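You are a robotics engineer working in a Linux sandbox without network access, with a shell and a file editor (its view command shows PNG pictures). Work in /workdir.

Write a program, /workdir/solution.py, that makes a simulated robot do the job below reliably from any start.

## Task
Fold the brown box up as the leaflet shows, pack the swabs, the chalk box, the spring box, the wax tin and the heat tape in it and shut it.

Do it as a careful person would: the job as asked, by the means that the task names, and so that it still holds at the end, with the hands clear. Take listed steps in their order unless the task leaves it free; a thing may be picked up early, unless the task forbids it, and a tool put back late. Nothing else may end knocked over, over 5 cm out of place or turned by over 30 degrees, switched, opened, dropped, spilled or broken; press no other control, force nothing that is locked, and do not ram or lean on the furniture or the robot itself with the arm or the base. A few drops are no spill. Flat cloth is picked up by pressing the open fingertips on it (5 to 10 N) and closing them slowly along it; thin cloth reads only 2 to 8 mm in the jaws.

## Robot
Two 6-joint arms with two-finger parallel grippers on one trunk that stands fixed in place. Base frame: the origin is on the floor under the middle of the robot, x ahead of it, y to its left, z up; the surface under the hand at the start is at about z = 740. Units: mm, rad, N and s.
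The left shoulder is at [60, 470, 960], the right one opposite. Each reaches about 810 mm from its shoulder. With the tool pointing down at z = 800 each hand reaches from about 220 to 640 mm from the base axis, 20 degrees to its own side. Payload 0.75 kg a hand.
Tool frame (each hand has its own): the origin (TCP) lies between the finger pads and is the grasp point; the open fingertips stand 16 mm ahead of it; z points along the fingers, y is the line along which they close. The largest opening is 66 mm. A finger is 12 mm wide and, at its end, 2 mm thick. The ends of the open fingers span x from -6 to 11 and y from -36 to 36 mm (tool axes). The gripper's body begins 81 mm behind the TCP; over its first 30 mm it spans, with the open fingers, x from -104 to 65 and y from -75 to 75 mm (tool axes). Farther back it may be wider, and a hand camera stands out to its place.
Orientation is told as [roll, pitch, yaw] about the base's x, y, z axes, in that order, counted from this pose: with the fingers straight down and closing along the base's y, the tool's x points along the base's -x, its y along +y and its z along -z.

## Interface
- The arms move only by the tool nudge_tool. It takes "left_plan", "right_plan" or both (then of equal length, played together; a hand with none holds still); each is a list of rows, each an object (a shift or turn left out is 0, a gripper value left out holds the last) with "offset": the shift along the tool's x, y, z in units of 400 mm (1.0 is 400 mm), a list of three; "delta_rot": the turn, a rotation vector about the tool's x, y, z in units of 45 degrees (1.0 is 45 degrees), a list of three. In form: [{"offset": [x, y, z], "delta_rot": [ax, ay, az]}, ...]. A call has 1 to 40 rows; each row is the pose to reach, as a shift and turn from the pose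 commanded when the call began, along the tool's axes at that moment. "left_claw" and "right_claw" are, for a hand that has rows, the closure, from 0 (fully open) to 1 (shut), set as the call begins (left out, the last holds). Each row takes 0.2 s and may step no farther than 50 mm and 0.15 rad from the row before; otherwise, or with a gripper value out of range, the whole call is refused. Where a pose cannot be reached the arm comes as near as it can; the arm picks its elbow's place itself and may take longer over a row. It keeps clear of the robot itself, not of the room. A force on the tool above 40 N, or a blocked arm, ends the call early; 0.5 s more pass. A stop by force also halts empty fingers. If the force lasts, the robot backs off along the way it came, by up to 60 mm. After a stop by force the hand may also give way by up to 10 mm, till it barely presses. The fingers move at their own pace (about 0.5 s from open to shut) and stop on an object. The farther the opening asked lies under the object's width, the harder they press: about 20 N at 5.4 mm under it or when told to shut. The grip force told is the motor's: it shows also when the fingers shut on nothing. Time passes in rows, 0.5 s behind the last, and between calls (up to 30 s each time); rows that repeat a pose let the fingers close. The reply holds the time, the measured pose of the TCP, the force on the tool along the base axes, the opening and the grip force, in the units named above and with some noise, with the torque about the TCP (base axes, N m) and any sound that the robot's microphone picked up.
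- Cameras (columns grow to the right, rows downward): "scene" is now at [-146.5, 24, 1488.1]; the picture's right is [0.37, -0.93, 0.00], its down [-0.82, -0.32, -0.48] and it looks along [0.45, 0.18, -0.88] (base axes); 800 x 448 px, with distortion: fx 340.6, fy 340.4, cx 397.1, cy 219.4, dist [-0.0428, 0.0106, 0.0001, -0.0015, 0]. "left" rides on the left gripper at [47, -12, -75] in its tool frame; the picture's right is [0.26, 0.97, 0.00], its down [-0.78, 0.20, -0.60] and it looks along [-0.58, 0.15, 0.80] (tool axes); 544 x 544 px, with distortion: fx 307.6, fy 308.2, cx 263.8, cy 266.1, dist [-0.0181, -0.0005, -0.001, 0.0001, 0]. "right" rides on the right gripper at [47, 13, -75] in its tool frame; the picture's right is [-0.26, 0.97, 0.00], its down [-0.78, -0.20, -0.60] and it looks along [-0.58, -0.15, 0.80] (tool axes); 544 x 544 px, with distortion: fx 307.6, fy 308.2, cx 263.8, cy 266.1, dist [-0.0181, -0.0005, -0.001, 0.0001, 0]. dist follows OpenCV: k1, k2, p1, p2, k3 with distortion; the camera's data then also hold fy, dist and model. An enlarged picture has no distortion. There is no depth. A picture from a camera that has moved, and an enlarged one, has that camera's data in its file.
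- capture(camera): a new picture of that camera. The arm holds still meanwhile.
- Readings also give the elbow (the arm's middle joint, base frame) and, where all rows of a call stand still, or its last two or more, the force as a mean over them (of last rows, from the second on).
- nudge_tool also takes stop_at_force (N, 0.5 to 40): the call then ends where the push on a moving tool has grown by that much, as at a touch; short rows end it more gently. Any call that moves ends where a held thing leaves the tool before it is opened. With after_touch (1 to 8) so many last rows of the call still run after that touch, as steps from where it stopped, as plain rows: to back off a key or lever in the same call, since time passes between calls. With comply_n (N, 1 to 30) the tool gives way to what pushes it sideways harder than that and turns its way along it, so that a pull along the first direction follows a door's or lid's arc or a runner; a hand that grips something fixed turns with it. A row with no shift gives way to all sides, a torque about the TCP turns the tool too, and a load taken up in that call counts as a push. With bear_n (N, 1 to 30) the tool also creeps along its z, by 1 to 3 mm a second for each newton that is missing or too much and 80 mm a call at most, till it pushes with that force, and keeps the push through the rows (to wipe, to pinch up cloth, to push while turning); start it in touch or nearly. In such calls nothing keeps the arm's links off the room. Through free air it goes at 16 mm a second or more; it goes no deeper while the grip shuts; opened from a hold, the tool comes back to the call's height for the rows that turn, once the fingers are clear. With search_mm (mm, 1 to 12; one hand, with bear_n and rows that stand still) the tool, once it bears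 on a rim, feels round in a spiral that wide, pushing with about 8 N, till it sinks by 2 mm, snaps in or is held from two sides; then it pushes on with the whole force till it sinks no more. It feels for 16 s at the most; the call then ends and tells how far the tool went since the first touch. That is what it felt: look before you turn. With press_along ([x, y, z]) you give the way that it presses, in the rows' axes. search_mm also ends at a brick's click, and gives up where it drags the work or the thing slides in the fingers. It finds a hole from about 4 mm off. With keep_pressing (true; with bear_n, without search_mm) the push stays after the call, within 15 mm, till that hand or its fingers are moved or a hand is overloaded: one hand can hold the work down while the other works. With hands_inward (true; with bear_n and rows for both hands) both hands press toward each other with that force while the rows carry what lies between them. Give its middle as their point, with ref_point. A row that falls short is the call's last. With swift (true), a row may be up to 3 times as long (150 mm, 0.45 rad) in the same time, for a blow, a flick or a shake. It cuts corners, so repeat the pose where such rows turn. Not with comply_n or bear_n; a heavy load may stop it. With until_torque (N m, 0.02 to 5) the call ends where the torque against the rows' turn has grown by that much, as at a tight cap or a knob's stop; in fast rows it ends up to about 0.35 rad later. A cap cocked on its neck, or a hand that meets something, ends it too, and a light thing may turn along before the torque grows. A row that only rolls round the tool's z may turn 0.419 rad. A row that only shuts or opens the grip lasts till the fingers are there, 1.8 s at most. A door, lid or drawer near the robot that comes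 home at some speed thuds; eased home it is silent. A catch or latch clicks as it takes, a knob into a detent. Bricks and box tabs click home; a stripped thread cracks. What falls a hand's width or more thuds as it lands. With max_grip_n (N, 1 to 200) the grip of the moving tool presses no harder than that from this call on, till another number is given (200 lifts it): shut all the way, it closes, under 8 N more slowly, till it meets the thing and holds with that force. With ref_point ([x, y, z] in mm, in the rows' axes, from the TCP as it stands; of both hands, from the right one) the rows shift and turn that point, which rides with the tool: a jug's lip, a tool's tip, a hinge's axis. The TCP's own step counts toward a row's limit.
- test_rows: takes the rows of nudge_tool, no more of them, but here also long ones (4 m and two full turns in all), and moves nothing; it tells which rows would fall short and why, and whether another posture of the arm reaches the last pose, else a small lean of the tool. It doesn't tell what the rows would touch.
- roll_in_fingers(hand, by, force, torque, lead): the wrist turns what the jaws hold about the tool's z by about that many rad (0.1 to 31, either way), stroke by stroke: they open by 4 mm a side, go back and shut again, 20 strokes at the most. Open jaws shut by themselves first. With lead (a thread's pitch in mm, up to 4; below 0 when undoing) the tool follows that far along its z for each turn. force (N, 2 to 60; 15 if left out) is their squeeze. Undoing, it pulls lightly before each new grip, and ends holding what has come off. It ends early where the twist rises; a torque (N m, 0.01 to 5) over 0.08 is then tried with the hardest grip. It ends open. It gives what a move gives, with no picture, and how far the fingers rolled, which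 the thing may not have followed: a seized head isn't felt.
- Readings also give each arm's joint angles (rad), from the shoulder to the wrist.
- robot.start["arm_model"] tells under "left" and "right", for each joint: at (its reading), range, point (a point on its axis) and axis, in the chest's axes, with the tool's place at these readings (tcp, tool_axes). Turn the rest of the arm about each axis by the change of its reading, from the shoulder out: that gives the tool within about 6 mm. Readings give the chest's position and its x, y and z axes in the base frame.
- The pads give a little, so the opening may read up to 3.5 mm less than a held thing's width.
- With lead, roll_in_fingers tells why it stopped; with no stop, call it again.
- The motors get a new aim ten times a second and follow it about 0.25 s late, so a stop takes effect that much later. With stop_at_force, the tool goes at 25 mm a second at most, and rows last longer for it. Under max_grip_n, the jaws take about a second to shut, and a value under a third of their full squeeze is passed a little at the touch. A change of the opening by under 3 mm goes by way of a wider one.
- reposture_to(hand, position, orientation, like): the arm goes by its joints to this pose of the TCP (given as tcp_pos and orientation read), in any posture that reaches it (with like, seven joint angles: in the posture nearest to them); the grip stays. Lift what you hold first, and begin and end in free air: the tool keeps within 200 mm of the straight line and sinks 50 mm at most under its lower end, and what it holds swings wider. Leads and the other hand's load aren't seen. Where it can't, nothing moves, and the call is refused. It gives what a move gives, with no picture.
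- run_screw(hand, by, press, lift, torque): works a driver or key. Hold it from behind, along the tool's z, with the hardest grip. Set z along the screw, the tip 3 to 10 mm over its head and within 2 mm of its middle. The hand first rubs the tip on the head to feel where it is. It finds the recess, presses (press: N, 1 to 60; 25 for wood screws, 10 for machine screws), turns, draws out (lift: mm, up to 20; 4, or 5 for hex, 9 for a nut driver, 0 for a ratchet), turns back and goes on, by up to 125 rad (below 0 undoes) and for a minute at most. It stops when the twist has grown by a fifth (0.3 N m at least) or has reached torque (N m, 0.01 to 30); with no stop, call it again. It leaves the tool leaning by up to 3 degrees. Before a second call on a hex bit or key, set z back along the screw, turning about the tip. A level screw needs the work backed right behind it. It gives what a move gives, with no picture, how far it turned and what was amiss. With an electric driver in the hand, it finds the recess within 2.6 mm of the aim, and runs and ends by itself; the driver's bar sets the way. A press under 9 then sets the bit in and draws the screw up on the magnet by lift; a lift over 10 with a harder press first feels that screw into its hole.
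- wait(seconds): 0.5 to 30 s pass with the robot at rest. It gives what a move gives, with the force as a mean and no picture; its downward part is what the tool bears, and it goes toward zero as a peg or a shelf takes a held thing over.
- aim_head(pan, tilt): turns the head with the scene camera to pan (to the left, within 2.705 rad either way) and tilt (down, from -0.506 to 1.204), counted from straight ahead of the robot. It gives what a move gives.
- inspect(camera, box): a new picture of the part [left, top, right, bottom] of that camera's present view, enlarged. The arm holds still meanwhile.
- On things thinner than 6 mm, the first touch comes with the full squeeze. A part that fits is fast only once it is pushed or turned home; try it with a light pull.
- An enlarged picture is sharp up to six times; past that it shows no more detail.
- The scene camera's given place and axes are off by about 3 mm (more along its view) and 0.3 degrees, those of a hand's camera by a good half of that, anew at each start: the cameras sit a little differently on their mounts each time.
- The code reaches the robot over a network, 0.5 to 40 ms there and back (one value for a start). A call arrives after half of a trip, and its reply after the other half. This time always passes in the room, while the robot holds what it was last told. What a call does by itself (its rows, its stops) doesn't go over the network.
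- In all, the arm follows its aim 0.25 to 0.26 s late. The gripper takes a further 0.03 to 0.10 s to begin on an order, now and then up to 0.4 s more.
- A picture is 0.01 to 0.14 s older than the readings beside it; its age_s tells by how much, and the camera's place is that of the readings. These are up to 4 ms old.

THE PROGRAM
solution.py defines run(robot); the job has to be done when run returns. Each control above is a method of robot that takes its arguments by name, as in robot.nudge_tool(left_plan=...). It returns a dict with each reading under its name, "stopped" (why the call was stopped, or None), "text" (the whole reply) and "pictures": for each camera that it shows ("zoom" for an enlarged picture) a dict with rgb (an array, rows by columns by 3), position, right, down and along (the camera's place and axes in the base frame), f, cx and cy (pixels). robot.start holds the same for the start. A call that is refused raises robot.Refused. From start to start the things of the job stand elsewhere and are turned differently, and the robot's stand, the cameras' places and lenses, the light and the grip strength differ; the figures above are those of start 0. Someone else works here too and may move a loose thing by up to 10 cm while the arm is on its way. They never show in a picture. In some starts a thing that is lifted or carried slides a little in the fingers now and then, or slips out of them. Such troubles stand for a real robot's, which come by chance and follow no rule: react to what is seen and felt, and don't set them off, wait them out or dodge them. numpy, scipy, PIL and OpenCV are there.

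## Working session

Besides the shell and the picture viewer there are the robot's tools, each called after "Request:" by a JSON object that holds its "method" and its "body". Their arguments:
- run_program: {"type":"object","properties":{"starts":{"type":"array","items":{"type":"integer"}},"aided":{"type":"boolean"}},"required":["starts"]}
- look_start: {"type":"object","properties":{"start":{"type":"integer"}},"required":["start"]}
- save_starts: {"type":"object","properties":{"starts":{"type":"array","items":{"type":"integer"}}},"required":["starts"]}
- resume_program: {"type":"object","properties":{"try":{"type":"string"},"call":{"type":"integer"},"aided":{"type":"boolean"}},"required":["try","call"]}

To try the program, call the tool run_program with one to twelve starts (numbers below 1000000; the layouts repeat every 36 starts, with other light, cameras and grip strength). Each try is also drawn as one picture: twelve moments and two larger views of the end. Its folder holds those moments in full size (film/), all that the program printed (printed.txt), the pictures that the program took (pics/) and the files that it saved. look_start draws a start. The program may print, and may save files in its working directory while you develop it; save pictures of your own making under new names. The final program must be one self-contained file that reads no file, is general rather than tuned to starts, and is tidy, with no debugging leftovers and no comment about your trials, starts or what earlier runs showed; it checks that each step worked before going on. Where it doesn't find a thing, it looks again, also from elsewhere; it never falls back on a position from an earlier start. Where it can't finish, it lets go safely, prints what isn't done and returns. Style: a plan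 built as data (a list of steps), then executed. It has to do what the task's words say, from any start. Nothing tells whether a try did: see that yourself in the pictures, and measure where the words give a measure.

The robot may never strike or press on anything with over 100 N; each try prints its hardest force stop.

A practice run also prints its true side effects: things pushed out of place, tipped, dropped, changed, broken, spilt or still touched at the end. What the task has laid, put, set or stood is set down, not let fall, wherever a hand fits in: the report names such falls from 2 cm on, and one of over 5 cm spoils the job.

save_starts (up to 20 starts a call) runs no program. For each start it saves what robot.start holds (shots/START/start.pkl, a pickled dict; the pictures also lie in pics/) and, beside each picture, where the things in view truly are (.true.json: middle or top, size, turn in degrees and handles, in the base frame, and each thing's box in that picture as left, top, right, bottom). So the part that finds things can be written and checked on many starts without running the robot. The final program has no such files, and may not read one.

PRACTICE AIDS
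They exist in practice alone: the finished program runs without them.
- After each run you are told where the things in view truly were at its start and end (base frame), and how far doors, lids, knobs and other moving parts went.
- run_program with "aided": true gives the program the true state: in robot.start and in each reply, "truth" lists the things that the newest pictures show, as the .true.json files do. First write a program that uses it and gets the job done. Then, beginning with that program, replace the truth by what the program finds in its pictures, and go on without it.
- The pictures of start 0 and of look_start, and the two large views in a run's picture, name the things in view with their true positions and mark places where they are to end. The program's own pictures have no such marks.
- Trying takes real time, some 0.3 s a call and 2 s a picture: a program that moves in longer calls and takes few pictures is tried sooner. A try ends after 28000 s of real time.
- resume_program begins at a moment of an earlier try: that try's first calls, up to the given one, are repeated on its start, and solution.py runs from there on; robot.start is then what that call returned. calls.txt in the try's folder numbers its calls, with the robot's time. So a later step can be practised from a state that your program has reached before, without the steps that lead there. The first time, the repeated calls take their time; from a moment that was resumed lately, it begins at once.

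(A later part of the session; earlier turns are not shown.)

View /tmp/m.png

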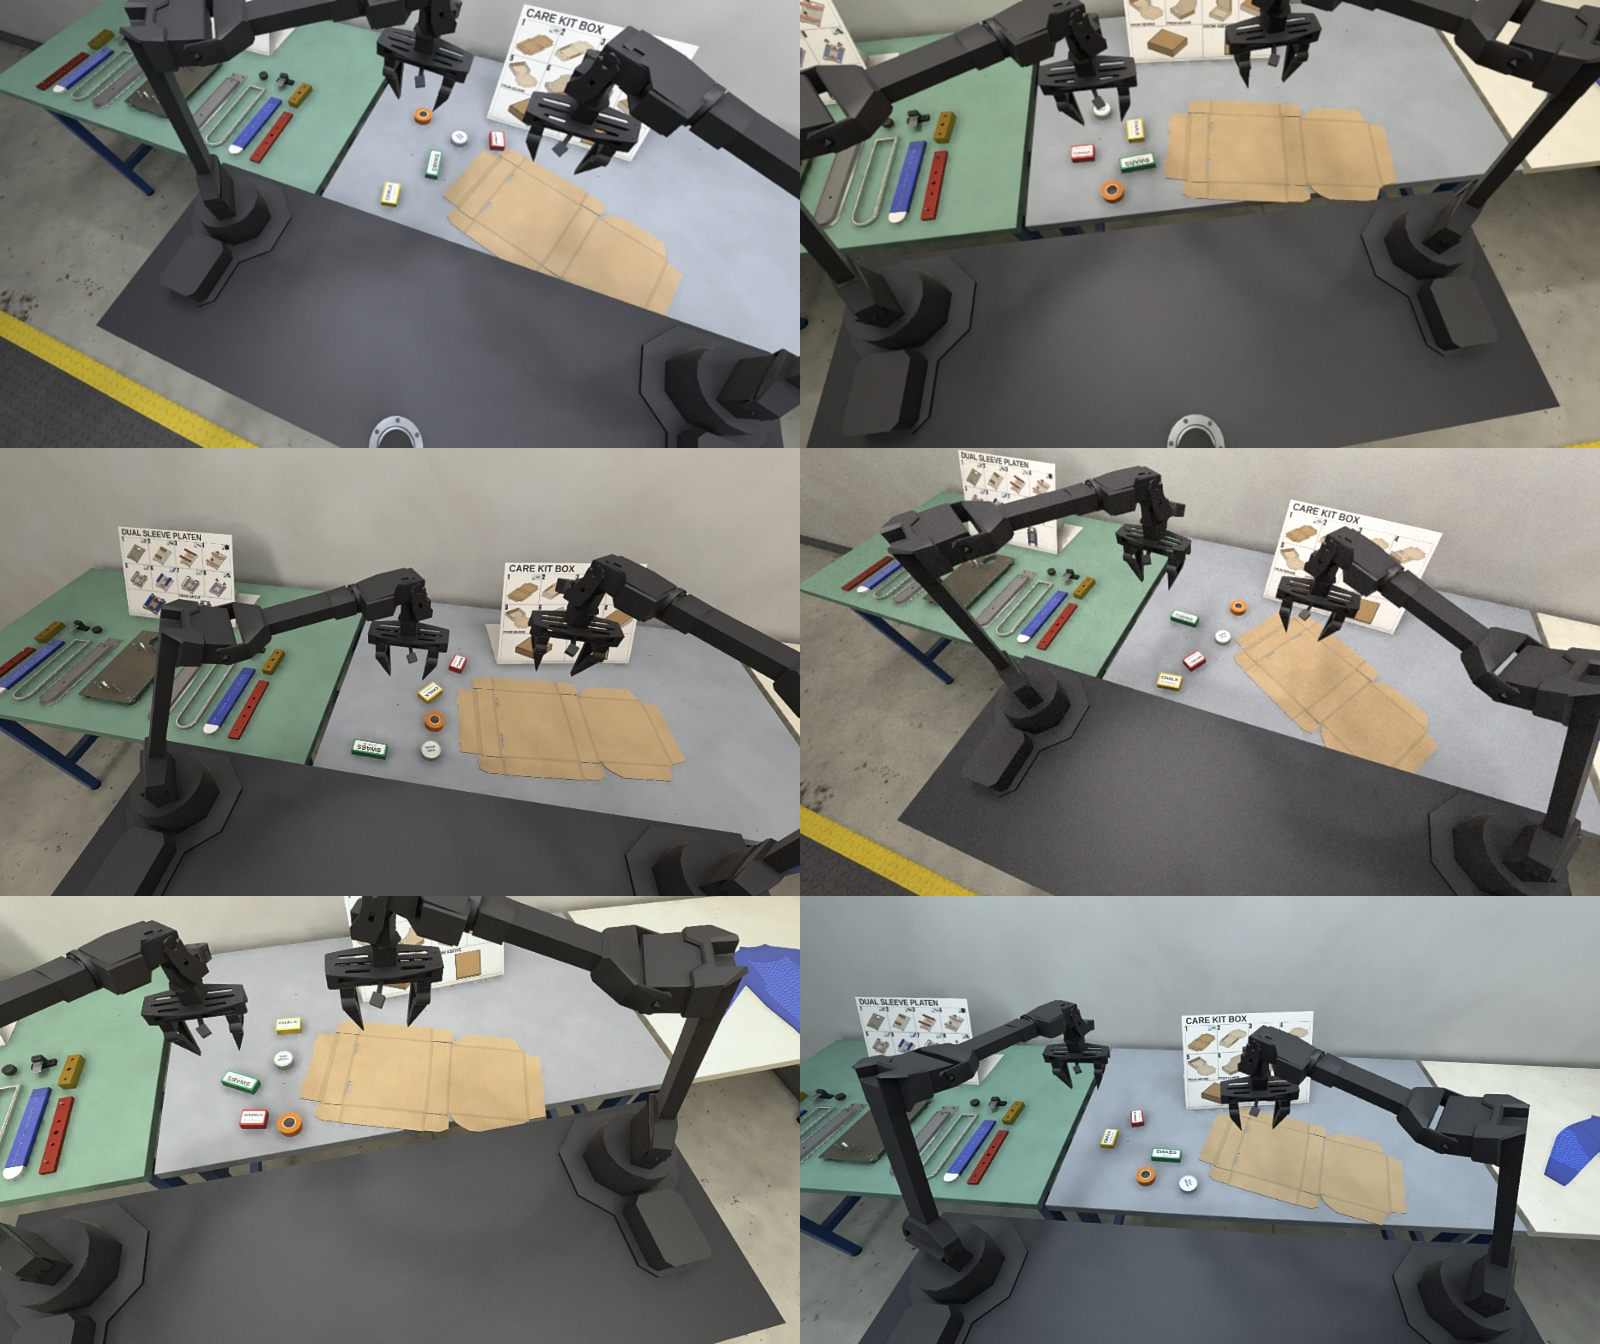

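```bash
cd /workdir && python3 -c "
import json,pickle,numpy as np
from collections import defaultdict
A=defaultdict(list)
for s in range(36):
    T={}
    for c in ['scene','left','right']:
        for t in json.load(open(f'shots/{s}/pics/000_{c}.true.json'))['things']:
            T[t['name']]=t
    b=T['brown box']
    a=np.radians(b['yaw']+180); R=np.array([[np.cos(a),-np.sin(a),0],[np.sin(a),np.cos(a),0],[0,0,1]])
    for n,t in T.items():
        if 'pivot' in t:
            A[n].append(np.concatenate([R.T@(np.array(t['centre'])-b['centre']),R.T@(np.array(t['pivot'])-b['centre']),R.T@t['axis'],R.T@(np.array(t.get('handles',[b['centre']])[0])-b['centre']),t['shut_open'],[t['now']]]))
    print(s,[n for n in T if 'pivot' not in T[n]][7:],end=';')
np.set_printoptions(precision=1,suppress=True,linewidth=200)
print()
for n,v in A.items(): print(n.ljust(30),len(v),np.mean(v,0))
print(json.load(open('shots/7/pics/000_scene.true.json')))
"
cat > solution.py <<'EOF'
import numpy as np
from PIL import Image
def run(robot):
    print([a for a in dir(robot) if not a.startswith('_')])
    print(robot.start.keys())
    r=robot.reposture_to(hand='right',position=[300,-620,1100],orientation=[0,0,0])
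    print(r['text'])
    r=robot.aim_head(pan=-0.1,tilt=0.8)
    print(r['text'], r['pictures'].keys())
    r=robot.capture(camera='scene')
    print(r.get('truth'))
    Image.fromarray(r['pictures']['scene']['rgb']).save('full.png')
    for i,b in enumerate([[330,90,520,230],[340,100,430,170],[410,100,500,170],[340,150,430,220],[410,150,500,220],[300,200,580,360]]):
        r=robot.inspect(camera='scene',box=b)
        z=r['pictures']['zoom']
        print({k:(v if k!='rgb' else v.shape) for k,v in z.items()})
        Image.fromarray(z['rgb']).save(f'z{i}.png')
EOF
```

```text
0 [];1 [];2 [];3 [];4 [];5 [];6 [];7 [];8 [];9 [];10 [];11 [];12 [];13 [];14 [];15 [];16 [];17 [];18 [];19 [];20 [];21 [];22 [];23 [];24 [];25 [];26 [];27 [];28 [];29 [];30 [];31 [];32 [];33 [];34 [];35 [];
brown box right side           36 [-130.7    0.     0.  -106.5   -0.     0.     0.     1.     0.     0.     0.     0.    90.     0.     0. ]
brown box right front ear      35 [-130.4  122.5    0.  -131.2   93.2    0.     1.    -0.     0.  -126.   145.3    0.    90.     0.     0. ]
brown box right back ear       34 [-130.6 -120.1    0.  -131.3  -93.2    0.    -1.     0.     0.  -126.5 -140.7    0.    90.     0.     0. ]
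brown box front wall           36 [  0.1 120.7   0.    0.   96.6   0.    1.   -0.    0.    0.    0.    0.   90.    0.    0. ]
brown box back wall            36 [  -0.1 -120.9    0.    -0.1  -96.7    0.    -1.     0.     0.     0.     0.     0.    90.     0.     0. ]
brown box wall top             35 [  0.2 148.1   0.    0.2 144.5   0.    1.   -0.    0.    0.    0.    0.   90.    0.    0. ]
brown box inner wall           35 [  0.2 174.9   0.    0.2 151.4   0.    1.   -0.    0.    0.3 190.5   0.   90.    0.    0. ]
brown box left side            33 [130.8  -0.2   0.  106.5  -0.2   0.   -0.   -1.    0.    0.    0.    0.   90.    0.    0. ]
brown box right lid wing       6 [-121.6 -239.     0.  -102.9 -236.1    0.     0.     1.     0.  -134.9 -249.9    0.    90.     0.     0. ]
brown box left back ear        5 [ 130.6 -119.9    0.   131.6  -92.8    0.    -1.    -0.     0.   121.3 -140.4    0.    90.     0.     0. ]
brown box left front ear       30 [130.6 122.4   0.  131.3  93.    0.    1.   -0.    0.  120.8 145.    0.   90.    0.    0. ]
brown box lid                  2 [   0.4 -236.7    0.     0.1 -144.8    0.    -1.     0.     0.     0.     0.     0.    90.     0.     0. ]
{'time_s': 0.0, 'things': [{'name': 'brown box', 'centre': [537.0, -267.0, 741.0], 'size': [213.0, 193.0, 3.0], 'yaw': -180.0, 'tilt': 0, 'foot_top_z': [740.0, 743.0], 'box': [439, 201, 520, 259]}, {'name': 'swabs', 'centre': [292.0, 11.0, 750.0], 'size': [85.0, 34.0, 20.0], 'yaw': 46.0, 'tilt': 0, 'foot_top_z': [740.0, 760.0], 'box': [365, 290, 401, 324]}, {'name': 'brown box inside', 'top': [537.0, -269.0, 743.0], 'size': [186.0, 156.0], 'yaw': -180.0}, {'name': 'chalk box', 'centre': [405.0, -65.0, 749.0], 'size': [62.0, 40.0, 18.0], 'yaw': 37.0, 'tilt': 0, 'foot_top_z': [740.0, 758.0], 'box': [398,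 254, 425, 280]}, {'name': 'spring box', 'centre': [298.0, -229.0, 750.0], 'size': [55.0, 40.0, 20.0], 'yaw': -38.0, 'tilt': 0, 'foot_top_z': [740.0, 760.0], 'box': [469, 285, 494, 313]}, {'name': 'wax tin', 'centre': [423.0, 90.0, 750.0], 'size': [50.0, 50.0, 20.0], 'yaw': 114.0, 'tilt': 0, 'foot_top_z': [740.0, 760.0], 'box': [342, 254, 362, 273]}, {'name': 'heat tape', 'centre': [364.0, 200.0, 749.0], 'size': [52.0, 52.0, 19.0], 'yaw': -49.0, 'tilt': 0, 'foot_top_z': [740.0, 759.0], 'box': [297, 274, 319, 296]}, {'name': 'brown box right back ear', 'centre': [407.0, -388.0, 741.0], 'handles': [[411.0, -409.0, 741.0]], 'moves': 'turns', 'axis': [-1.0, 0.0, 0.0], 'pivot': [406.0, -361.0, 741.0], 'now': 0.0, 'shut_open': [90.0, 0.0], 'box': [519, 254, 543, 269]}, {'name': 'brown box back wall', 'centre': [538.0, -388.0, 741.0], 'moves': 'turns', 'axis': [-1.0, 0.0, 0.0], 'pivot': [538.0, -364.0, 741.0], 'now': -0.0, 'shut_open': [90.0, 0.0], 'box': [500, 200, 537, 255]}, {'name': 'brown box right side', 'centre': [406.0, -268.0, 741.0], 'moves': 'turns', 'axis': [0.0, 1.0, 0.0], 'pivot': [431.0, -268.0, 741.0], 'now': 0.0, 'shut_open': [90.0, 0.0], 'box': [450, 254, 524, 273]}, {'name': 'brown box right lid wing', 'centre': [417.0, -507.0, 741.0], 'handles': [[404.0, -518.0, 741.0]], 'moves': 'turns', 'axis': [0.0, 1.0, 0.0], 'pivot': [436.0, -504.0, 741.0], 'now': 0.0, 'shut_open': [90.0, 0.0], 'box': [538, 249, 598, 264]}, {'name': 'brown box lid', 'centre': [538.0, -504.0, 741.0], 'moves': 'turns', 'axis': [-1.0, 0.0, 0.0], 'pivot': [538.0, -412.0, 741.0], 'now': 0.0, 'shut_open': [90.0, 0.0], 'box': [516, 198, 600, 253]}, {'name': 'brown box right front ear', 'centre': [406.0, -145.0, 741.0], 'handles': [[410.0, -123.0, 741.0]], 'moves': 'turns', 'axis': [1.0, 0.0, 0.0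], 'pivot': [405.0, -175.0, 741.0], 'now': -0.0, 'shut_open': [90.0, 0.0], 'box': [429, 260, 454, 274]}, {'name': 'brown box left back ear', 'centre': [668.0, -387.0, 741.0], 'handles': [[659.0, -407.0, 741.0]], 'moves': 'turns', 'axis': [-1.0, 0.0, 0.0], 'pivot': [669.0, -360.0, 741.0], 'now': 0.0, 'shut_open': [90.0, 0.0], 'box': [495, 189, 516, 200]}, {'name': 'brown box front wall', 'centre': [537.0, -146.0, 741.0], 'moves': 'turns', 'axis': [1.0, 0.0, 0.0], 'pivot': [537.0, -171.0, 741.0], 'now': -0.0, 'shut_open': [90.0, 0.0], 'box': [423, 203, 449, 261]}, {'name': 'brown box left side', 'centre': [668.0, -267.0, 741.0], 'moves': 'turns', 'axis': [0.0, -1.0, 0.0], 'pivot': [644.0, -267.0, 741.0], 'now': 0.0, 'shut_open': [90.0, 0.0], 'box': [437, 190, 499, 203]}]}
```

Request:
{"method": "run_program", "body": {"starts": [2], "aided": true}}

```text
start 2: the program ran to its end; ended at 5 s after 9 calls; force stops 0; side effects: none; picture: runs/003_start2/film.png
truly, at the start (base frame, mm): brown box middle [438.0, -260.0, 741.0], turned -175.0 degrees; swabs middle [284.0, 151.0, 750.0], turned 89.0 degrees; brown box inside top [438.0, -262.0, 743.0], turned -175.0 degrees; chalk box middle [489.0, 22.0, 749.0], turned 142.0 degrees; spring box middle [616.0, -49.0, 750.0], turned 164.0 degrees; wax tin middle [305.0, 2.0, 750.0], turned -72.0 degrees; heat tape middle [393.0, 1.0, 749.0], turned 23.0 degrees; brown box inner wall middle [422.0, -86.0, 741.0], turned to 0.0 degrees (shut 90.0, open 0.0); brown box right side middle [308.0, -271.0, 741.0], turned to 0.0 degrees (shut 90.0, open 0.0); brown box right front ear middle [297.0, -149.0, 741.0], turned to -0.0 degrees (shut 90.0, open 0.0); brown box front wall middle [427.0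, -140.0, 741.0], turned to -0.0 degrees (shut 90.0, open 0.0); brown box wall top middle [425.0, -112.0, 741.0], turned to -0.0 degrees (shut 90.0, open 0.0); brown box right back ear middle [318.0, -391.0, 741.0], turned to 0.0 degrees (shut 90.0, open 0.0); brown box back wall middle [448.0, -380.0, 741.0], turned to -0.0 degrees (shut 90.0, open 0.0); brown box left side middle [568.0, -248.0, 741.0], turned to 0.0 degrees (shut 90.0, open 0.0); brown box left front ear middle [557.0, -126.0, 741.0], turned to -0.0 degrees (shut 90.0, open 0.0)
truly, at the end (base frame, mm): brown box middle [438.0, -260.0, 741.0], turned -175.0 degrees; swabs middle [284.0, 151.0, 750.0], turned 89.0 degrees; brown box inside top [438.0, -262.0, 743.0], turned -175.0 degrees; chalk box middle [489.0, 22.0, 749.0], turned 142.0 degrees; spring box middle [616.0, -49.0, 750.0], turned 164.0 degrees; wax tin middle [305.0, 2.0, 750.0], turned -72.0 degrees; heat tape middle [393.0, 1.0, 749.0], turned 23.0 degrees; brown box inner wall middle [422.0, -86.0, 741.0], turned to 0.0 degrees (shut 90.0, open 0.0); brown box wall top middle [425.0, -112.0, 741.0], turned to -0.0 degrees (shut 90.0, open 0.0); brown box right front ear middle [297.0, -149.0, 741.0], turned to -0.0 degrees (shut 90.0, open 0.0); brown box front wall middle [427.0, -140.0, 741.0], turned to -0.0 degrees (shut 90.0, open 0.0); brown box right lid wing middle [339.0, -509.0, 741.0], turned to 0.0 degrees (shut 90.0, open 0.0); brown box left front ear middle [557.0, -126.0, 741.0], turned to -0.0 degrees (shut 90.0, open 0.0); brown box lid flap middle [468.0, -606.0, 741.0], turned to 0.0 degrees (shut 90.0, open 0.0); brown box lid middle [459.0, -495.0, 741.0], turned to 0.0 degrees (shut 90.0, open 0.0);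 brown box right back ear middle [318.0, -391.0, 741.0], turned to 0.0 degrees (shut 90.0, open 0.0)
truly, parts that move: brown box inner wall turns from 90 (shut) to 0 (open) degrees: 0 at the start, 0 to 0 on the way, 0 at the end; brown box right side turns from 90 (shut) to 0 (open) degrees: 0 at the start, 0 to 0 on the way, 0 at the end; brown box right front ear turns from 90 (shut) to 0 (open) degrees: -0 at the start, -0 to -0 on the way, -0 at the end; brown box front wall turns from 90 (shut) to 0 (open) degrees: -0 at the start, -0 to -0 on the way, -0 at the end; brown box wall top turns from 90 (shut) to 0 (open) degrees: -0 at the start, -0 to -0 on the way, -0 at the end; brown box right back ear turns from 90 (shut) to 0 (open) degrees: 0 at the start, 0 to 0 on the way, 0 at the end; brown box back wall turns from 90 (shut) to 0 (open) degrees: -0 at the start, -0 to -0 on the way, -0 at the end; brown box left side turns from 90 (shut) to 0 (open) degrees: 0 at the start, 0 to 0 on the way, 0 at the end
]], 'moves': 'turns', 'axis': [-0.09, 1.0, 0.0], 'pivot': [357.0, -504.0, 741.0], 'now': 0.0, 'shut_open': [90.0, 0.0]}, {'name': 'brown box left front ear', 'centre': [557.0, -126.0, 741.0], 'handles': [[545.0, -105.0, 741.0]], 'moves': 'turns', 'axis': [1.0, 0.09, 0.0], 'pivot': [560.0, -156.0, 741.0], 'now': -0.0, 'shut_open': [90.0, 0.0]}, {'name': 'brown box lid flap', 'centre': [468.0, -606.0, 741.0], 'handles': [[469.0, -618.0, 741.0]], 'moves': 'turns', 'axis': [-1.0, -0.09, 0.0], 'pivot': [467.0, -586.0, 741.0], 'now': 0.0, 'shut_open': [90.0, 0.0]}, {'name': 'brown box lid', 'centre': [459.0, -495.0, 741.0], 'moves': 'turns', 'axis': [-1.0, -0.09, 0.0], 'pivot': [451.0, -404.0, 741.0], 'now': 0.0, 'shut_open': [90.0, 0.0]}, {'name': 'brown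 box right back ear', 'centre': [318.0, -391.0, 741.0], 'handles': [[324.0, -411.0, 741.0]], 'moves': 'turns', 'axis': [-1.0, -0.09, 0.0], 'pivot': [315.0, -364.0, 741.0], 'now': 0.0, 'shut_open': [90.0, 0.0]}]
{'position': array([-126.8,   -8.1, 1507.8]), 'right': array([-0.1  , -0.995,  0.   ]), 'down': array([-0.7136,  0.0718, -0.6968]), 'along': array([ 0.6933, -0.0697, -0.7172]), 'f': 1088.9, 'cx': 309.7, 'cy': 414.2, 'age_s': 0.04, 'rgb': (448, 800, 3)}
{'position': array([-126.8,   -8.1, 1507.8]), 'right': array([-0.1001, -0.995 ,  0.    ]), 'down': array([-0.7136,  0.0718, -0.6968]), 'along': array([ 0.6933, -0.0697, -0.7172]), 'f': 2183.0, 'cx': 476.6, 'cy': 761.4, 'age_s': 0.03, 'rgb': (448, 800, 3)}
{'position': array([-126.8,   -8.1, 1507.8]), 'right': array([-0.1  , -0.995,  0.   ]), 'down': array([-0.7136,  0.0718, -0.6968]), 'along': array([ 0.6933, -0.0697, -0.7172]), 'f': 2167.3, 'cx': 32.1, 'cy': 759.2, 'age_s': 0.031, 'rgb': (448, 800, 3)}
{'position': array([-126.8,   -8.1, 1507.8]), 'right': array([-0.1001, -0.995 ,  0.    ]), 'down': array([-0.7136,  0.0718, -0.6968]), 'along': array([ 0.6933, -0.0697, -0.7172]), 'f': 2196.4, 'cx': 477.1, 'cy': 444.1, 'age_s': 0.021, 'rgb': (448, 800, 3)}
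{'position': array([-126.8,   -8.1, 1507.8]), 'right': array([-0.1001, -0.995 ,  0.    ]), 'down': array([-0.7136,  0.0718, -0.6968]), 'along': array([ 0.6933, -0.0697, -0.7172]), 'f': 2188.4, 'cx': 29.9, 'cy': 444.1, 'age_s': 0.028, 'rgb': (448, 800, 3)}
{'position': array([-126.8,   -8.1, 1507.8]), 'right': array([-0.1001, -0.995 ,  0.    ]), 'down': array([-0.7136,  0.0718, -0.6968]), 'along': array([ 0.6933, -0.0697, -0.7172]), 'f': 946.1, 'cx': 277.8, 'cy': 53.9, 'age_s': 0.052, 'rgb': (448, 800, 3)}
```

```bash
cd /workdir && ls -R runs; cat runs/003_start2/calls.txt; head -c 2500 runs/003_start2/printed.txt; python3 -c "
from PIL import Image
W=Image.new('RGB',(800*2,448*3))
for i,j in enumerate([0,5,1,2,3,4]):
    W.paste(Image.open(f'/workdir/runs/003_start2/z{j}.png'),((i%2)*800,(i//2)*448))
W.save('/tmp/m.png')
"
```

```text
runs:
003_start2

runs/003_start2:
calls.txt
film
film.png
full.png
pics
printed.txt
solution.py
z0.png
z1.png
z2.png
z3.png
z4.png
z5.png

runs/003_start2/film:
00_0s.png
01_0s.png
02_0s.png
03_3s.png
04_3s.png
05_3s.png
06_3s.png
07_3s.png
08_3s.png
09_5s.png
10_5s.png
11_5s.png

runs/003_start2/pics:
000_left.json
000_left.png
000_right.json
000_right.png
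000_scene.json
000_scene.png
003_scene.json
003_scene.png
004_zoom.json
004_zoom.png
005_zoom.json
005_zoom.png
006_zoom.json
006_zoom.png
007_zoom.json
007_zoom.png
008_zoom.json
008_zoom.png
009_zoom.json
009_zoom.png
1 2.2 s reposture_to
2 3.4 s aim_head
3 3.4 s capture
4 3.7 s inspect
5 4.0 s inspect
6 4.3 s inspect
7 4.6 s inspect
8 4.8 s inspect
9 5.2 s inspect
['Refused', 'start']
dict_keys(['stopped', 'text', 'time_s', 'left_tcp_pos', 'left_orientation', 'left_force', 'left_torque', 'left_width', 'left_gripper_force', 'left_joint angles', 'left_elbow', 'right_tcp_pos', 'right_orientation', 'right_force', 'right_torque', 'right_width', 'right_gripper_force', 'right_joint angles', 'right_elbow', 'chest position', 'chest axes', 'head pan, tilt', 'truth', 'pictures', 'arm_model'])
time_s: 2.2
left_tcp_pos: [344.5, 70.7, 989.3]
left_orientation: [0.014, 0.012, -0.005]
left_force: [-5.8, 6.8, -3.6]
left_torque: [-0.28, -0.15, 0.03]
left_width: 66.0
left_gripper_force: 0.1
left_joint angles: [0.951, 0.492, 0.0, 1.103, 0.002, 1.567, 0.944]
left_elbow: [173.0, 312.0, 1196.0]
right_tcp_pos: [303.5, -620.5, 1095.0]
right_orientation: [0.007, 0.012, 0.002]
right_force: [8.2, -4.7, 3.0]
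right_torque: [-0.11, -0.3, 0.01]
right_width: 66.0
right_gripper_force: 0.1
right_joint angles: [-0.553, -0.227, 0.0, 1.702, 0.0, 1.682, -0.555]
right_elbow: [52.1, -465.2, 1266.0]
chest position: [0.1, -0.1, 960.0]
chest axes: [[1.0, -0.0001, 0.0], [0.0001, 1.0, 0.0], [0.0, 0.0, 1.0]]
head pan, tilt: [0.171, 0.817]
time_s: 3.4
left_tcp_pos: [344.6, 70.7, 989.4]
left_orientation: [0.014, 0.012, -0.005]
left_force: [-4.1, 6.9, -2.8]
left_torque: [-0.28, -0.15, 0.01]
left_width: 66.0
left_gripper_force: 0.0
left_joint angles: [0.951, 0.492, 0.0, 1.101, 0.002, 1.567, 0.944]
left_elbow: [173.0, 312.0, 1196.0]
right_tcp_pos: [303.3, -620.3, 1094.7]
right_orientation: [0.007, 0.012, 0.004]
right_force: [8.2, -3.9, 4.0]
right_torque: [-0.07, -0.23, -0.02]
right_width: 66.0
right_gripper_force: 0.0
right_joint angles: [-0.553, -0.227, 0.0, 1.702, 0.0, 1.682, -0.557]
right_elbow: [52.1, -465.2, 1266.0]
chest position: [0.1, -0.1, 960.0]
chest axes: [[1.0, 0.0, 0.0], [0.0, 1.0, 0.0], [0.0, 0.0, 1.0]]
head pan, tilt: [-0.099, 0.799] dict_keys([])
[{'name': 'brown box', 'centre': [438.0, -260.0, 741.0], 'size': [213.0, 193.0, 3.0], 'yaw': -175.0, 'tilt': 0, 'foot_top_z': [740.0, 743.0]}, {'name': 'swabs', 'centre': [284.0, 151.0, 750.0], 'size': [85.0, 34.0, 20.0], 'yaw': 89.0, 'tilt': 0, 'foot_top_z': [740.0, 760.0]}, {'name': 'brown box inside', 'top': [438.0, -262.0, 743.0], 'size': [186.0, 156.0], 'yaw': -175.0}, {'name': 'chalk box', 'centre': [489.0, 22.0, 749.0], 'size': [62.0, 40.0, 18.0], 'yaw': 142.0, 'tilt': 0, 'foot_top_z': [740.0, 758.0]}, {'name': 'spring box', 'centre': [616.0, -49.0, 750.0], 'size': [55.0, 40.0, 20.0], 'yaw': 164.0, 'ti
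```

View /tmp/m.png

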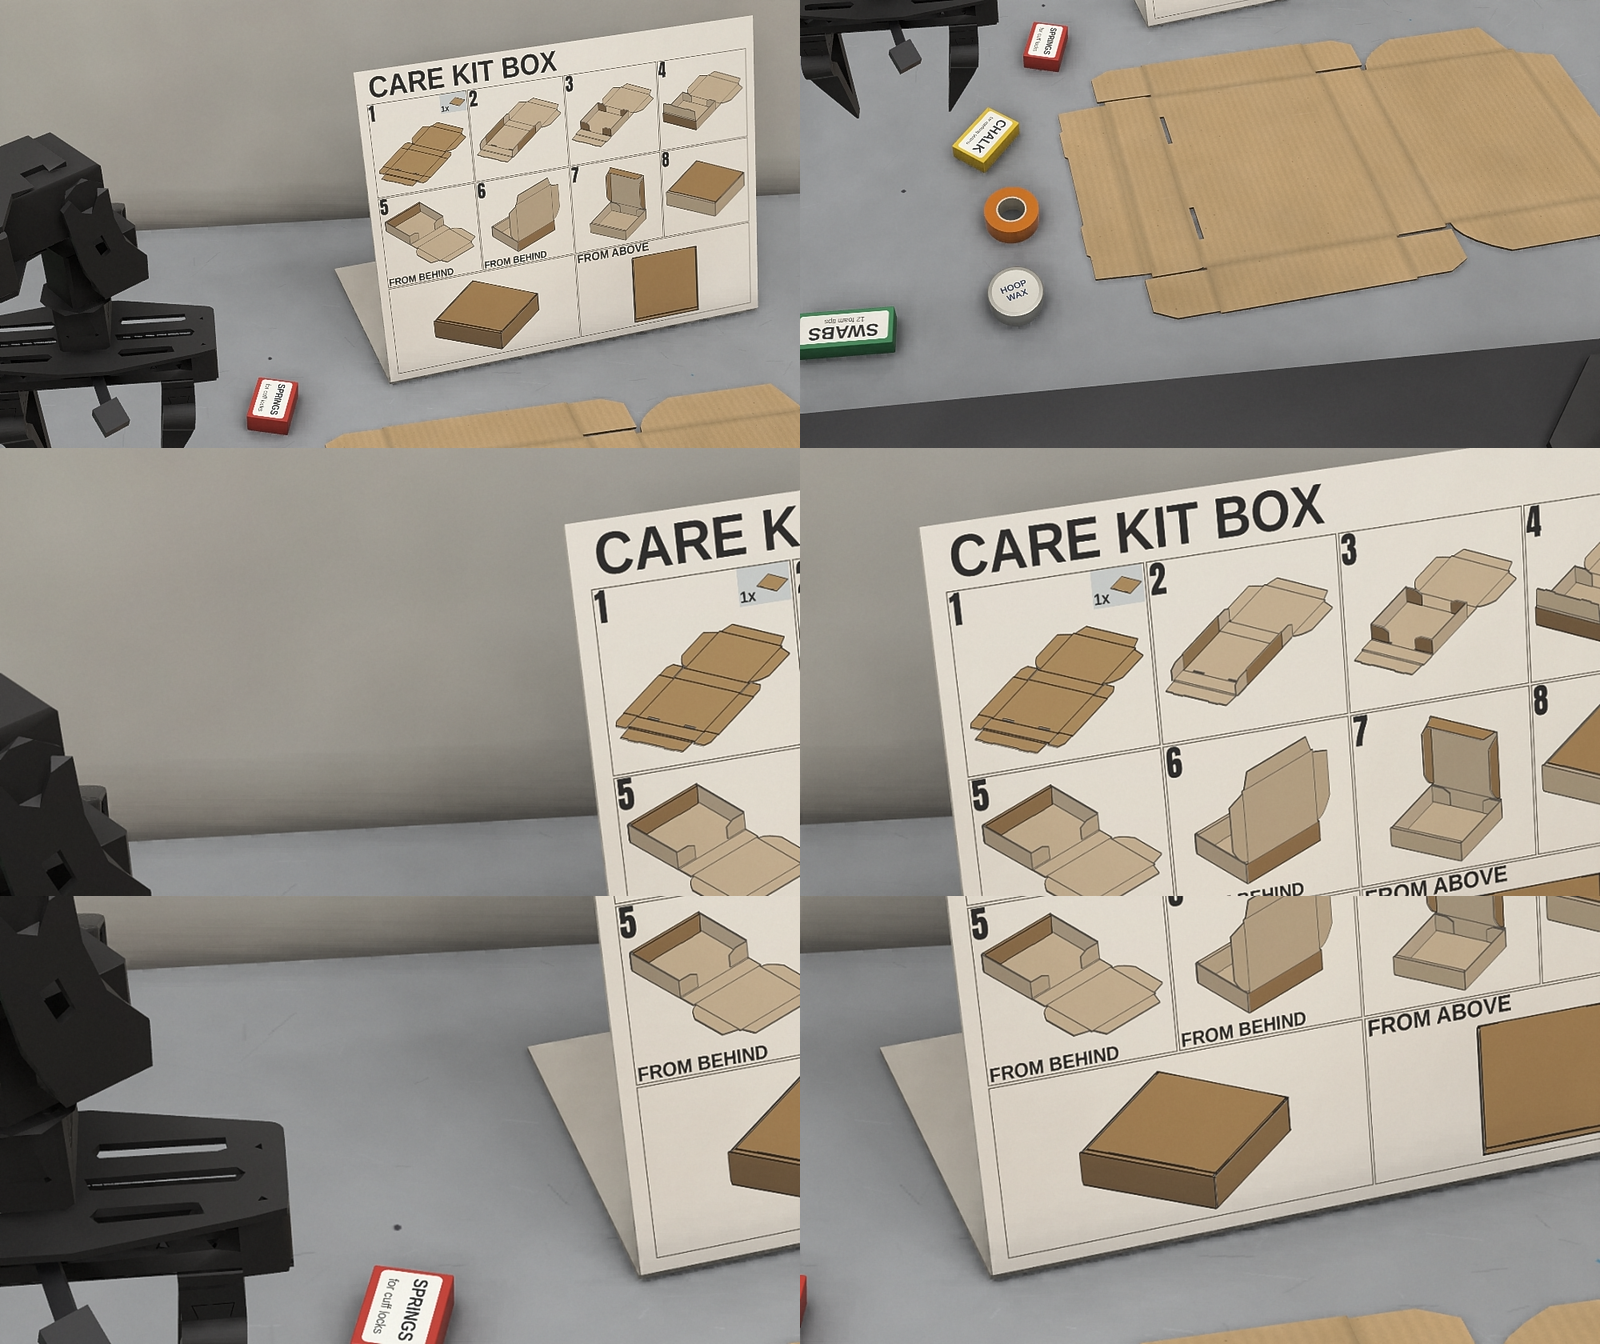

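View /workdir/runs/003_start2/film.png

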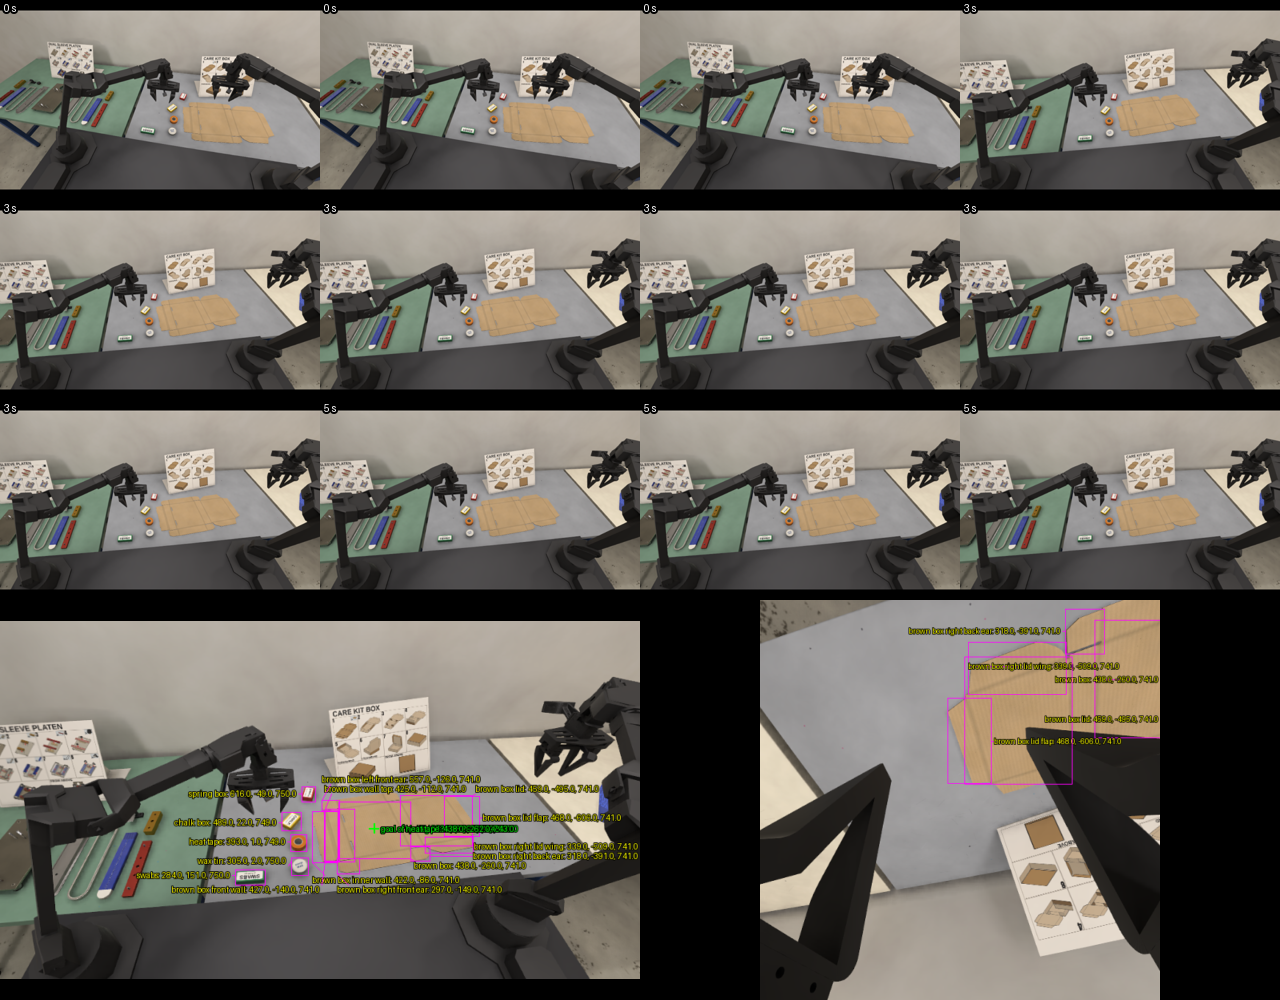

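```bash
mkdir -p /workdir/dev && cd /workdir && cat > dev/base0.py <<'EOF'
import numpy as np, pickle, cv2, time
from scipy.spatial.transform import Rotation as Rot
np.set_printoptions(precision=2, suppress=True, linewidth=200)
R0=np.diag([-1.,1,-1])
def rpy2R(o): return Rot.from_euler('xyz',o).as_matrix()@R0
def R2rpy(R): return Rot.from_matrix(R@R0).as_euler('xyz')
def rv(v): return Rot.from_rotvec(v).as_matrix()
def Rx(d): return rv([np.radians(d),0,0])
def Ry(d): return rv([0,np.radians(d),0])
def Rz(d): return rv([0,0,np.radians(d)])
def logR(R): return Rot.from_matrix(R).as_rotvec()
def unit(v): v=np.array(v,float); return v/np.linalg.norm(v)
EOF
cat > dev/e1.py <<'EOF'
def run(robot):
    import os,sys
    print(os.getcwd(), os.path.exists('/workdir/dev/base0.py'))
    L=[]
    def rec(tag,r): L.append((tag,r)); return r
    robot.reposture_to(hand='right',position=[250,-760,1100],orientation=[0,0,0])
    robot.reposture_to(hand='left',position=[350,400,1100],orientation=[0,0,0])
    robot.aim_head(pan=-0.5,tilt=0.85)
    r=rec('full',robot.capture(camera='scene'))
    for x in range(270,520,80):
        for y in range(150,290,45):
            rec('tile',robot.inspect(camera='scene',box=[x,y,x+133,y+75]))
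    rec('all',robot.inspect(camera='scene',box=[270,140,570,308]))
    r=robot.aim_head(pan=-0.3,tilt=0.4)
    c=robot.capture(camera='scene')['pictures']['scene']
    P=c['position']+c['along']*520
    for claw in (0,1):
      for a in (0,45,90,135,180,-90):
        z=c['down']; x=-c['along']; y=np.cross(z,x)
        R=np.array([x,y,z]).T@Rz(a)
        try:
            robot.reposture_to(hand='right',position=list(P+z*60),orientation=list(R2rpy(R)))
        except robot.Refused as e:
            print(a,e); continue
        robot.nudge_tool(right_plan=[{}]*4,right_claw=claw)
        rec(f'grip{claw}_{a}',robot.inspect(camera='scene',box=[270,150,530,290]))
        if claw: rec(f'tip{claw}_{a}',robot.inspect(camera='scene',box=[333,215,466,290]))
    pickle.dump(L,open('log.pkl','wb'))
EOF
cat dev/base0.py dev/e1.py > solution.py
```

```text
(no output)
```

Request:
{"method": "run_program", "body": {"starts": [2], "aided": true}}

```text
start 2: the program ran to its end; ended at 8 s after 35 calls; force stops 0; side effects: none; picture: runs/004_start2/film.png
truly, at the start (base frame, mm): brown box middle [438.0, -260.0, 741.0], turned -175.0 degrees; swabs middle [284.0, 151.0, 750.0], turned 89.0 degrees; brown box inside top [438.0, -262.0, 743.0], turned -175.0 degrees; chalk box middle [489.0, 22.0, 749.0], turned 142.0 degrees; spring box middle [616.0, -49.0, 750.0], turned 164.0 degrees; wax tin middle [305.0, 2.0, 750.0], turned -72.0 degrees; heat tape middle [393.0, 1.0, 749.0], turned 23.0 degrees; brown box inner wall middle [422.0, -86.0, 741.0], turned to 0.0 degrees (shut 90.0, open 0.0); brown box right side middle [308.0, -271.0, 741.0], turned to 0.0 degrees (shut 90.0, open 0.0); brown box right front ear middle [297.0, -149.0,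 741.0], turned to -0.0 degrees (shut 90.0, open 0.0); brown box front wall middle [427.0, -140.0, 741.0], turned to -0.0 degrees (shut 90.0, open 0.0); brown box wall top middle [425.0, -112.0, 741.0], turned to -0.0 degrees (shut 90.0, open 0.0); brown box right back ear middle [318.0, -391.0, 741.0], turned to 0.0 degrees (shut 90.0, open 0.0); brown box back wall middle [448.0, -380.0, 741.0], turned to -0.0 degrees (shut 90.0, open 0.0); brown box left side middle [568.0, -248.0, 741.0], turned to 0.0 degrees (shut 90.0, open 0.0); brown box left front ear middle [557.0, -126.0, 741.0], turned to -0.0 degrees (shut 90.0, open 0.0)
truly, at the end (base frame, mm): brown box middle [438.0, -260.0, 741.0], turned -175.0 degrees; swabs middle [284.0, 151.0, 750.0], turned 89.0 degrees; brown box inside top [438.0, -262.0, 743.0], turned -175.0 degrees; chalk box middle [489.0, 22.0, 749.0], turned 142.0 degrees; spring box middle [616.0, -49.0, 750.0], turned 164.0 degrees; wax tin middle [305.0, 2.0, 750.0], turned -72.0 degrees; heat tape middle [393.0, 1.0, 749.0], turned 23.0 degrees; cross bar middle [352.0, 505.0, 749.0], turned 1.0 degrees; spacer block middle [525.0, 508.0, 751.0], turned -3.0 degrees; brown box lid flap middle [468.0, -606.0, 741.0], turned to 0.0 degrees (shut 90.0, open 0.0); brown box right lid wing middle [339.0, -509.0, 741.0], turned to 0.0 degrees (shut 90.0, open 0.0)
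truly, parts that move: brown box inner wall turns from 90 (shut) to 0 (open) degrees: 0 at the start, 0 to 0 on the way, 0 at the end; brown box right side turns from 90 (shut) to 0 (open) degrees: 0 at the start, 0 to 0 on the way, 0 at the end; brown box right front ear turns from 90 (shut) to 0 (open) degrees: -0 at the start, -0 to -0 on the way, -0 at the end; brown box front wall turns from 90 (shut) to 0 (open) degrees: -0 at the start, -0 to -0 on the way, -0 at the end; brown box wall top turns from 90 (shut) to 0 (open) degrees: -0 at the start, -0 to -0 on the way, -0 at the end; brown box right back ear turns from 90 (shut) to 0 (open) degrees: 0 at the start, 0 to 0 on the way, 0 at the end; brown box back wall turns from 90 (shut) to 0 (open) degrees: -0 at the start, -0 to -0 on the way, -0 at the end; brown box left side turns from 90 (shut) to 0 (open) degrees: 0 at the start, 0 to 0 on the way, 0 at the end
/workdir/runs/004_start2 True
0 it found no way there; nothing moved
45 it found no way there; nothing moved
90 it found no way there; nothing moved
135 it found no way there; nothing moved
180 it found no way there; nothing moved
-90 it found no way there; nothing moved
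0 it found no way there; nothing moved
45 it found no way there; nothing moved
90 it found no way there; nothing moved
135 it found no way there; nothing moved
180 it found no way there; nothing moved
-90 it found no way there; nothing moved
```

```bash
cd /workdir && cat >> dev/base0.py <<'EOF'
SH={'left':np.array([60,470,960.]),'right':np.array([60,-470,960.])}
SG={'left':-1,'right':1}
UP=np.array([60.,0,300]); LF=300.; LT=199.7
LO=np.array([-3.054,-1.815,0.035,-3.054,-1.8326,-3.054]); HI=np.array([3.054,1.2217,3.1067,3.054,2.199,3.054])
def q6(q7): return np.array(q7)[[0,1,3,4,5,6]]
def q7(q): return [float(v) for v in (q[0],q[1],0,q[2],q[3],q[4],q[5])]
def _rz(a): c,s=np.cos(a),np.sin(a); return np.array([[c,-s,0],[s,c,0],[0,0,1]])
def _ry(a): c,s=np.cos(a),np.sin(a); return np.array([[c,0,s],[0,1,0],[-s,0,c]])
def chain(hand,q):
    s=SG[hand]; p=SH[hand].copy(); P=[];A=[];RR=[]
    R=_rz(s*q[0]); P.append(p);A.append(s*R[:,2]);RR.append(R)
    R=R@_ry(q[1]); P.append(p);A.append(R[:,1]);RR.append(R)
    p=p+R@UP
    R=R@_ry(q[2]); P.append(p);A.append(R[:,1]);RR.append(R)
    p=p+R[:,2]*LF
    R=R@_rz(s*q[3]); P.append(p);A.append(s*R[:,2]);RR.append(R)
    R=R@_ry(q[4]); P.append(p);A.append(R[:,1]);RR.append(R)
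    R=R@_rz(s*q[5]); P.append(p);A.append(s*R[:,2]);RR.append(R)
    return p+R[:,2]*LT,R,np.array(P),np.array(A),RR
def fk(hand,q): return chain(hand,q)[:2]
def jac(hand,q):
    p,R,P,A,_=chain(hand,q)
    return np.vstack([np.cross(A,p-P).T,A.T])
def ik_all(hand,p,R):
    s=SG[hand]; w=p-R[:,2]*LT-SH[hand]
    a=np.arctan2(w[1],w[0]); r=np.hypot(w[0],w[1]); d=np.linalg.norm(w); L1=np.linalg.norm(UP)
    if d>L1+LF-0.5: return []
    b=np.arctan2(r,w[2])-np.arccos((L1*L1+d*d-LF*LF)/(2*L1*d))
    e=np.pi-np.arccos((L1*L1+LF*LF-d*d)/(2*L1*LF)); o=np.arctan2(UP[0],UP[2])
    M=(_rz(a)@_ry(b+e)).T@R
    out=[]
    for f in (1,-1):
        q=np.array([s*a,b-o,e+o,s*np.arctan2(f*M[1,2],f*M[0,2]),f*np.arccos(np.clip(M[2,2],-1,1)),s*np.arctan2(f*M[2,1],-f*M[2,0])])
        if np.all(q>=LO) and np.all(q<=HI): out.append(q)
    return out
def camR(c): return np.array([c['right'],c['down'],c['along']]).T
def project(c,P):
    v=(np.asarray(P,float)-c['position'])@camR(c)
    x=v[...,0]/v[...,2]; y=v[...,1]/v[...,2]
    if c.get('dist') is not None:
        k1,k2,p1,p2,k3=c['dist']; r=x*x+y*y; g=1+k1*r+k2*r*r+k3*r**3
        x,y=x*g+2*p1*x*y+p2*(r+2*x*x),y*g+p1*(r+2*y*y)+2*p2*x*y
    return np.stack([c['f']*x+c['cx'],c.get('fy',c['f'])*y+c['cy']],-1)
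EOF
cat > /tmp/a.py <<'EOF'
import sys; sys.path.insert(0,'/workdir/dev')
from base0 import *
for s in range(4):
  d=pickle.load(open(f'/workdir/shots/{s}/start.pkl','rb'))
  for h in ('left','right'):
    m=d['arm_model'][h]; p,R=fk(h,q6(m['at']))
    print(p-[0,0,960]-m['tcp'],np.degrees(logR(R@np.array(m['tool_axes']))),ik_all(h,p,R)[0]-q6(m['at']))
L=pickle.load(open('/workdir/runs/004_start2/log.pkl','rb'))
S=2.5
xs=np.arange(180,-180,-1/S); ys=np.arange(220,-390,-1/S)
X,Y=np.meshgrid(xs,ys,indexing='ij')
R=Rz(5.0)
P=np.stack([X,Y,0*X],-1)@R.T+[437.8,-259.8,743]
acc=np.zeros(X.shape+(3,));W=np.zeros(X.shape)
for t,r in L:
    if t!='tile':continue
    c=r['pictures']['zoom']; uv=project(c,P).astype(np.float32)
    im=cv2.remap(c['rgb'],uv[...,0],uv[...,1],cv2.INTER_CUBIC)
    m=(uv[...,0]>3)&(uv[...,0]<796)&(uv[...,1]>3)&(uv[...,1]<444)
    acc+=im*m[...,None];W+=m
im=(acc/np.maximum(W,1)[...,None]).astype(np.uint8)
cv2.imwrite('/workdir/dev/rect.png',im[...,::-1])
im=im.copy()
for y in range(200,-390,-20):
    u=int((220-y)*S); cv2.line(im,(u,0),(u,12),(0,0,255)); cv2.putText(im,str(y),(u-12,24),0,0.35,(0,0,255))
for x in range(160,-180,-20):
    v=int((180-x)*S); cv2.line(im,(0,v),(12,v),(0,0,255)); cv2.putText(im,str(x),(14,v+4),0,0.35,(0,0,255))
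cv2.imwrite('/tmp/m.png',im[...,::-1])
EOF
python3 /tmp/a.py
```

```text
[ 0.25 -0.37 -0.1 ] [ 0.    0.04 -0.04] [ 0. -0. -0.  0.  0.  0.]
[ 0.1   0.41 -0.1 ] [-0.    0.05  0.05] [ 0.  0. -0. -0.  0.  0.]
[ 0.18 -0.37 -0.07] [-0.    0.04 -0.04] [ 0.  0. -0.  0.  0.  0.]
[0.24 0.25 0.03] [-0.    0.04  0.04] [ 0. -0. -0. -0.  0.  0.]
[ 0.21 -0.31 -0.17] [ 0.    0.04 -0.05] [ 0.  0. -0. -0.  0. -0.]
[0.32 0.33 0.01] [0.   0.04 0.05] [ 0.  0. -0. -0.  0.  0.]
[ 0.31 -0.22  0.1 ] [-0.    0.04 -0.04] [-0. -0.  0. -0.  0. -0.]
[ 0.19  0.28 -0.24] [-0.    0.05  0.04] [ 0.  0. -0.  0.  0.  0.]
```

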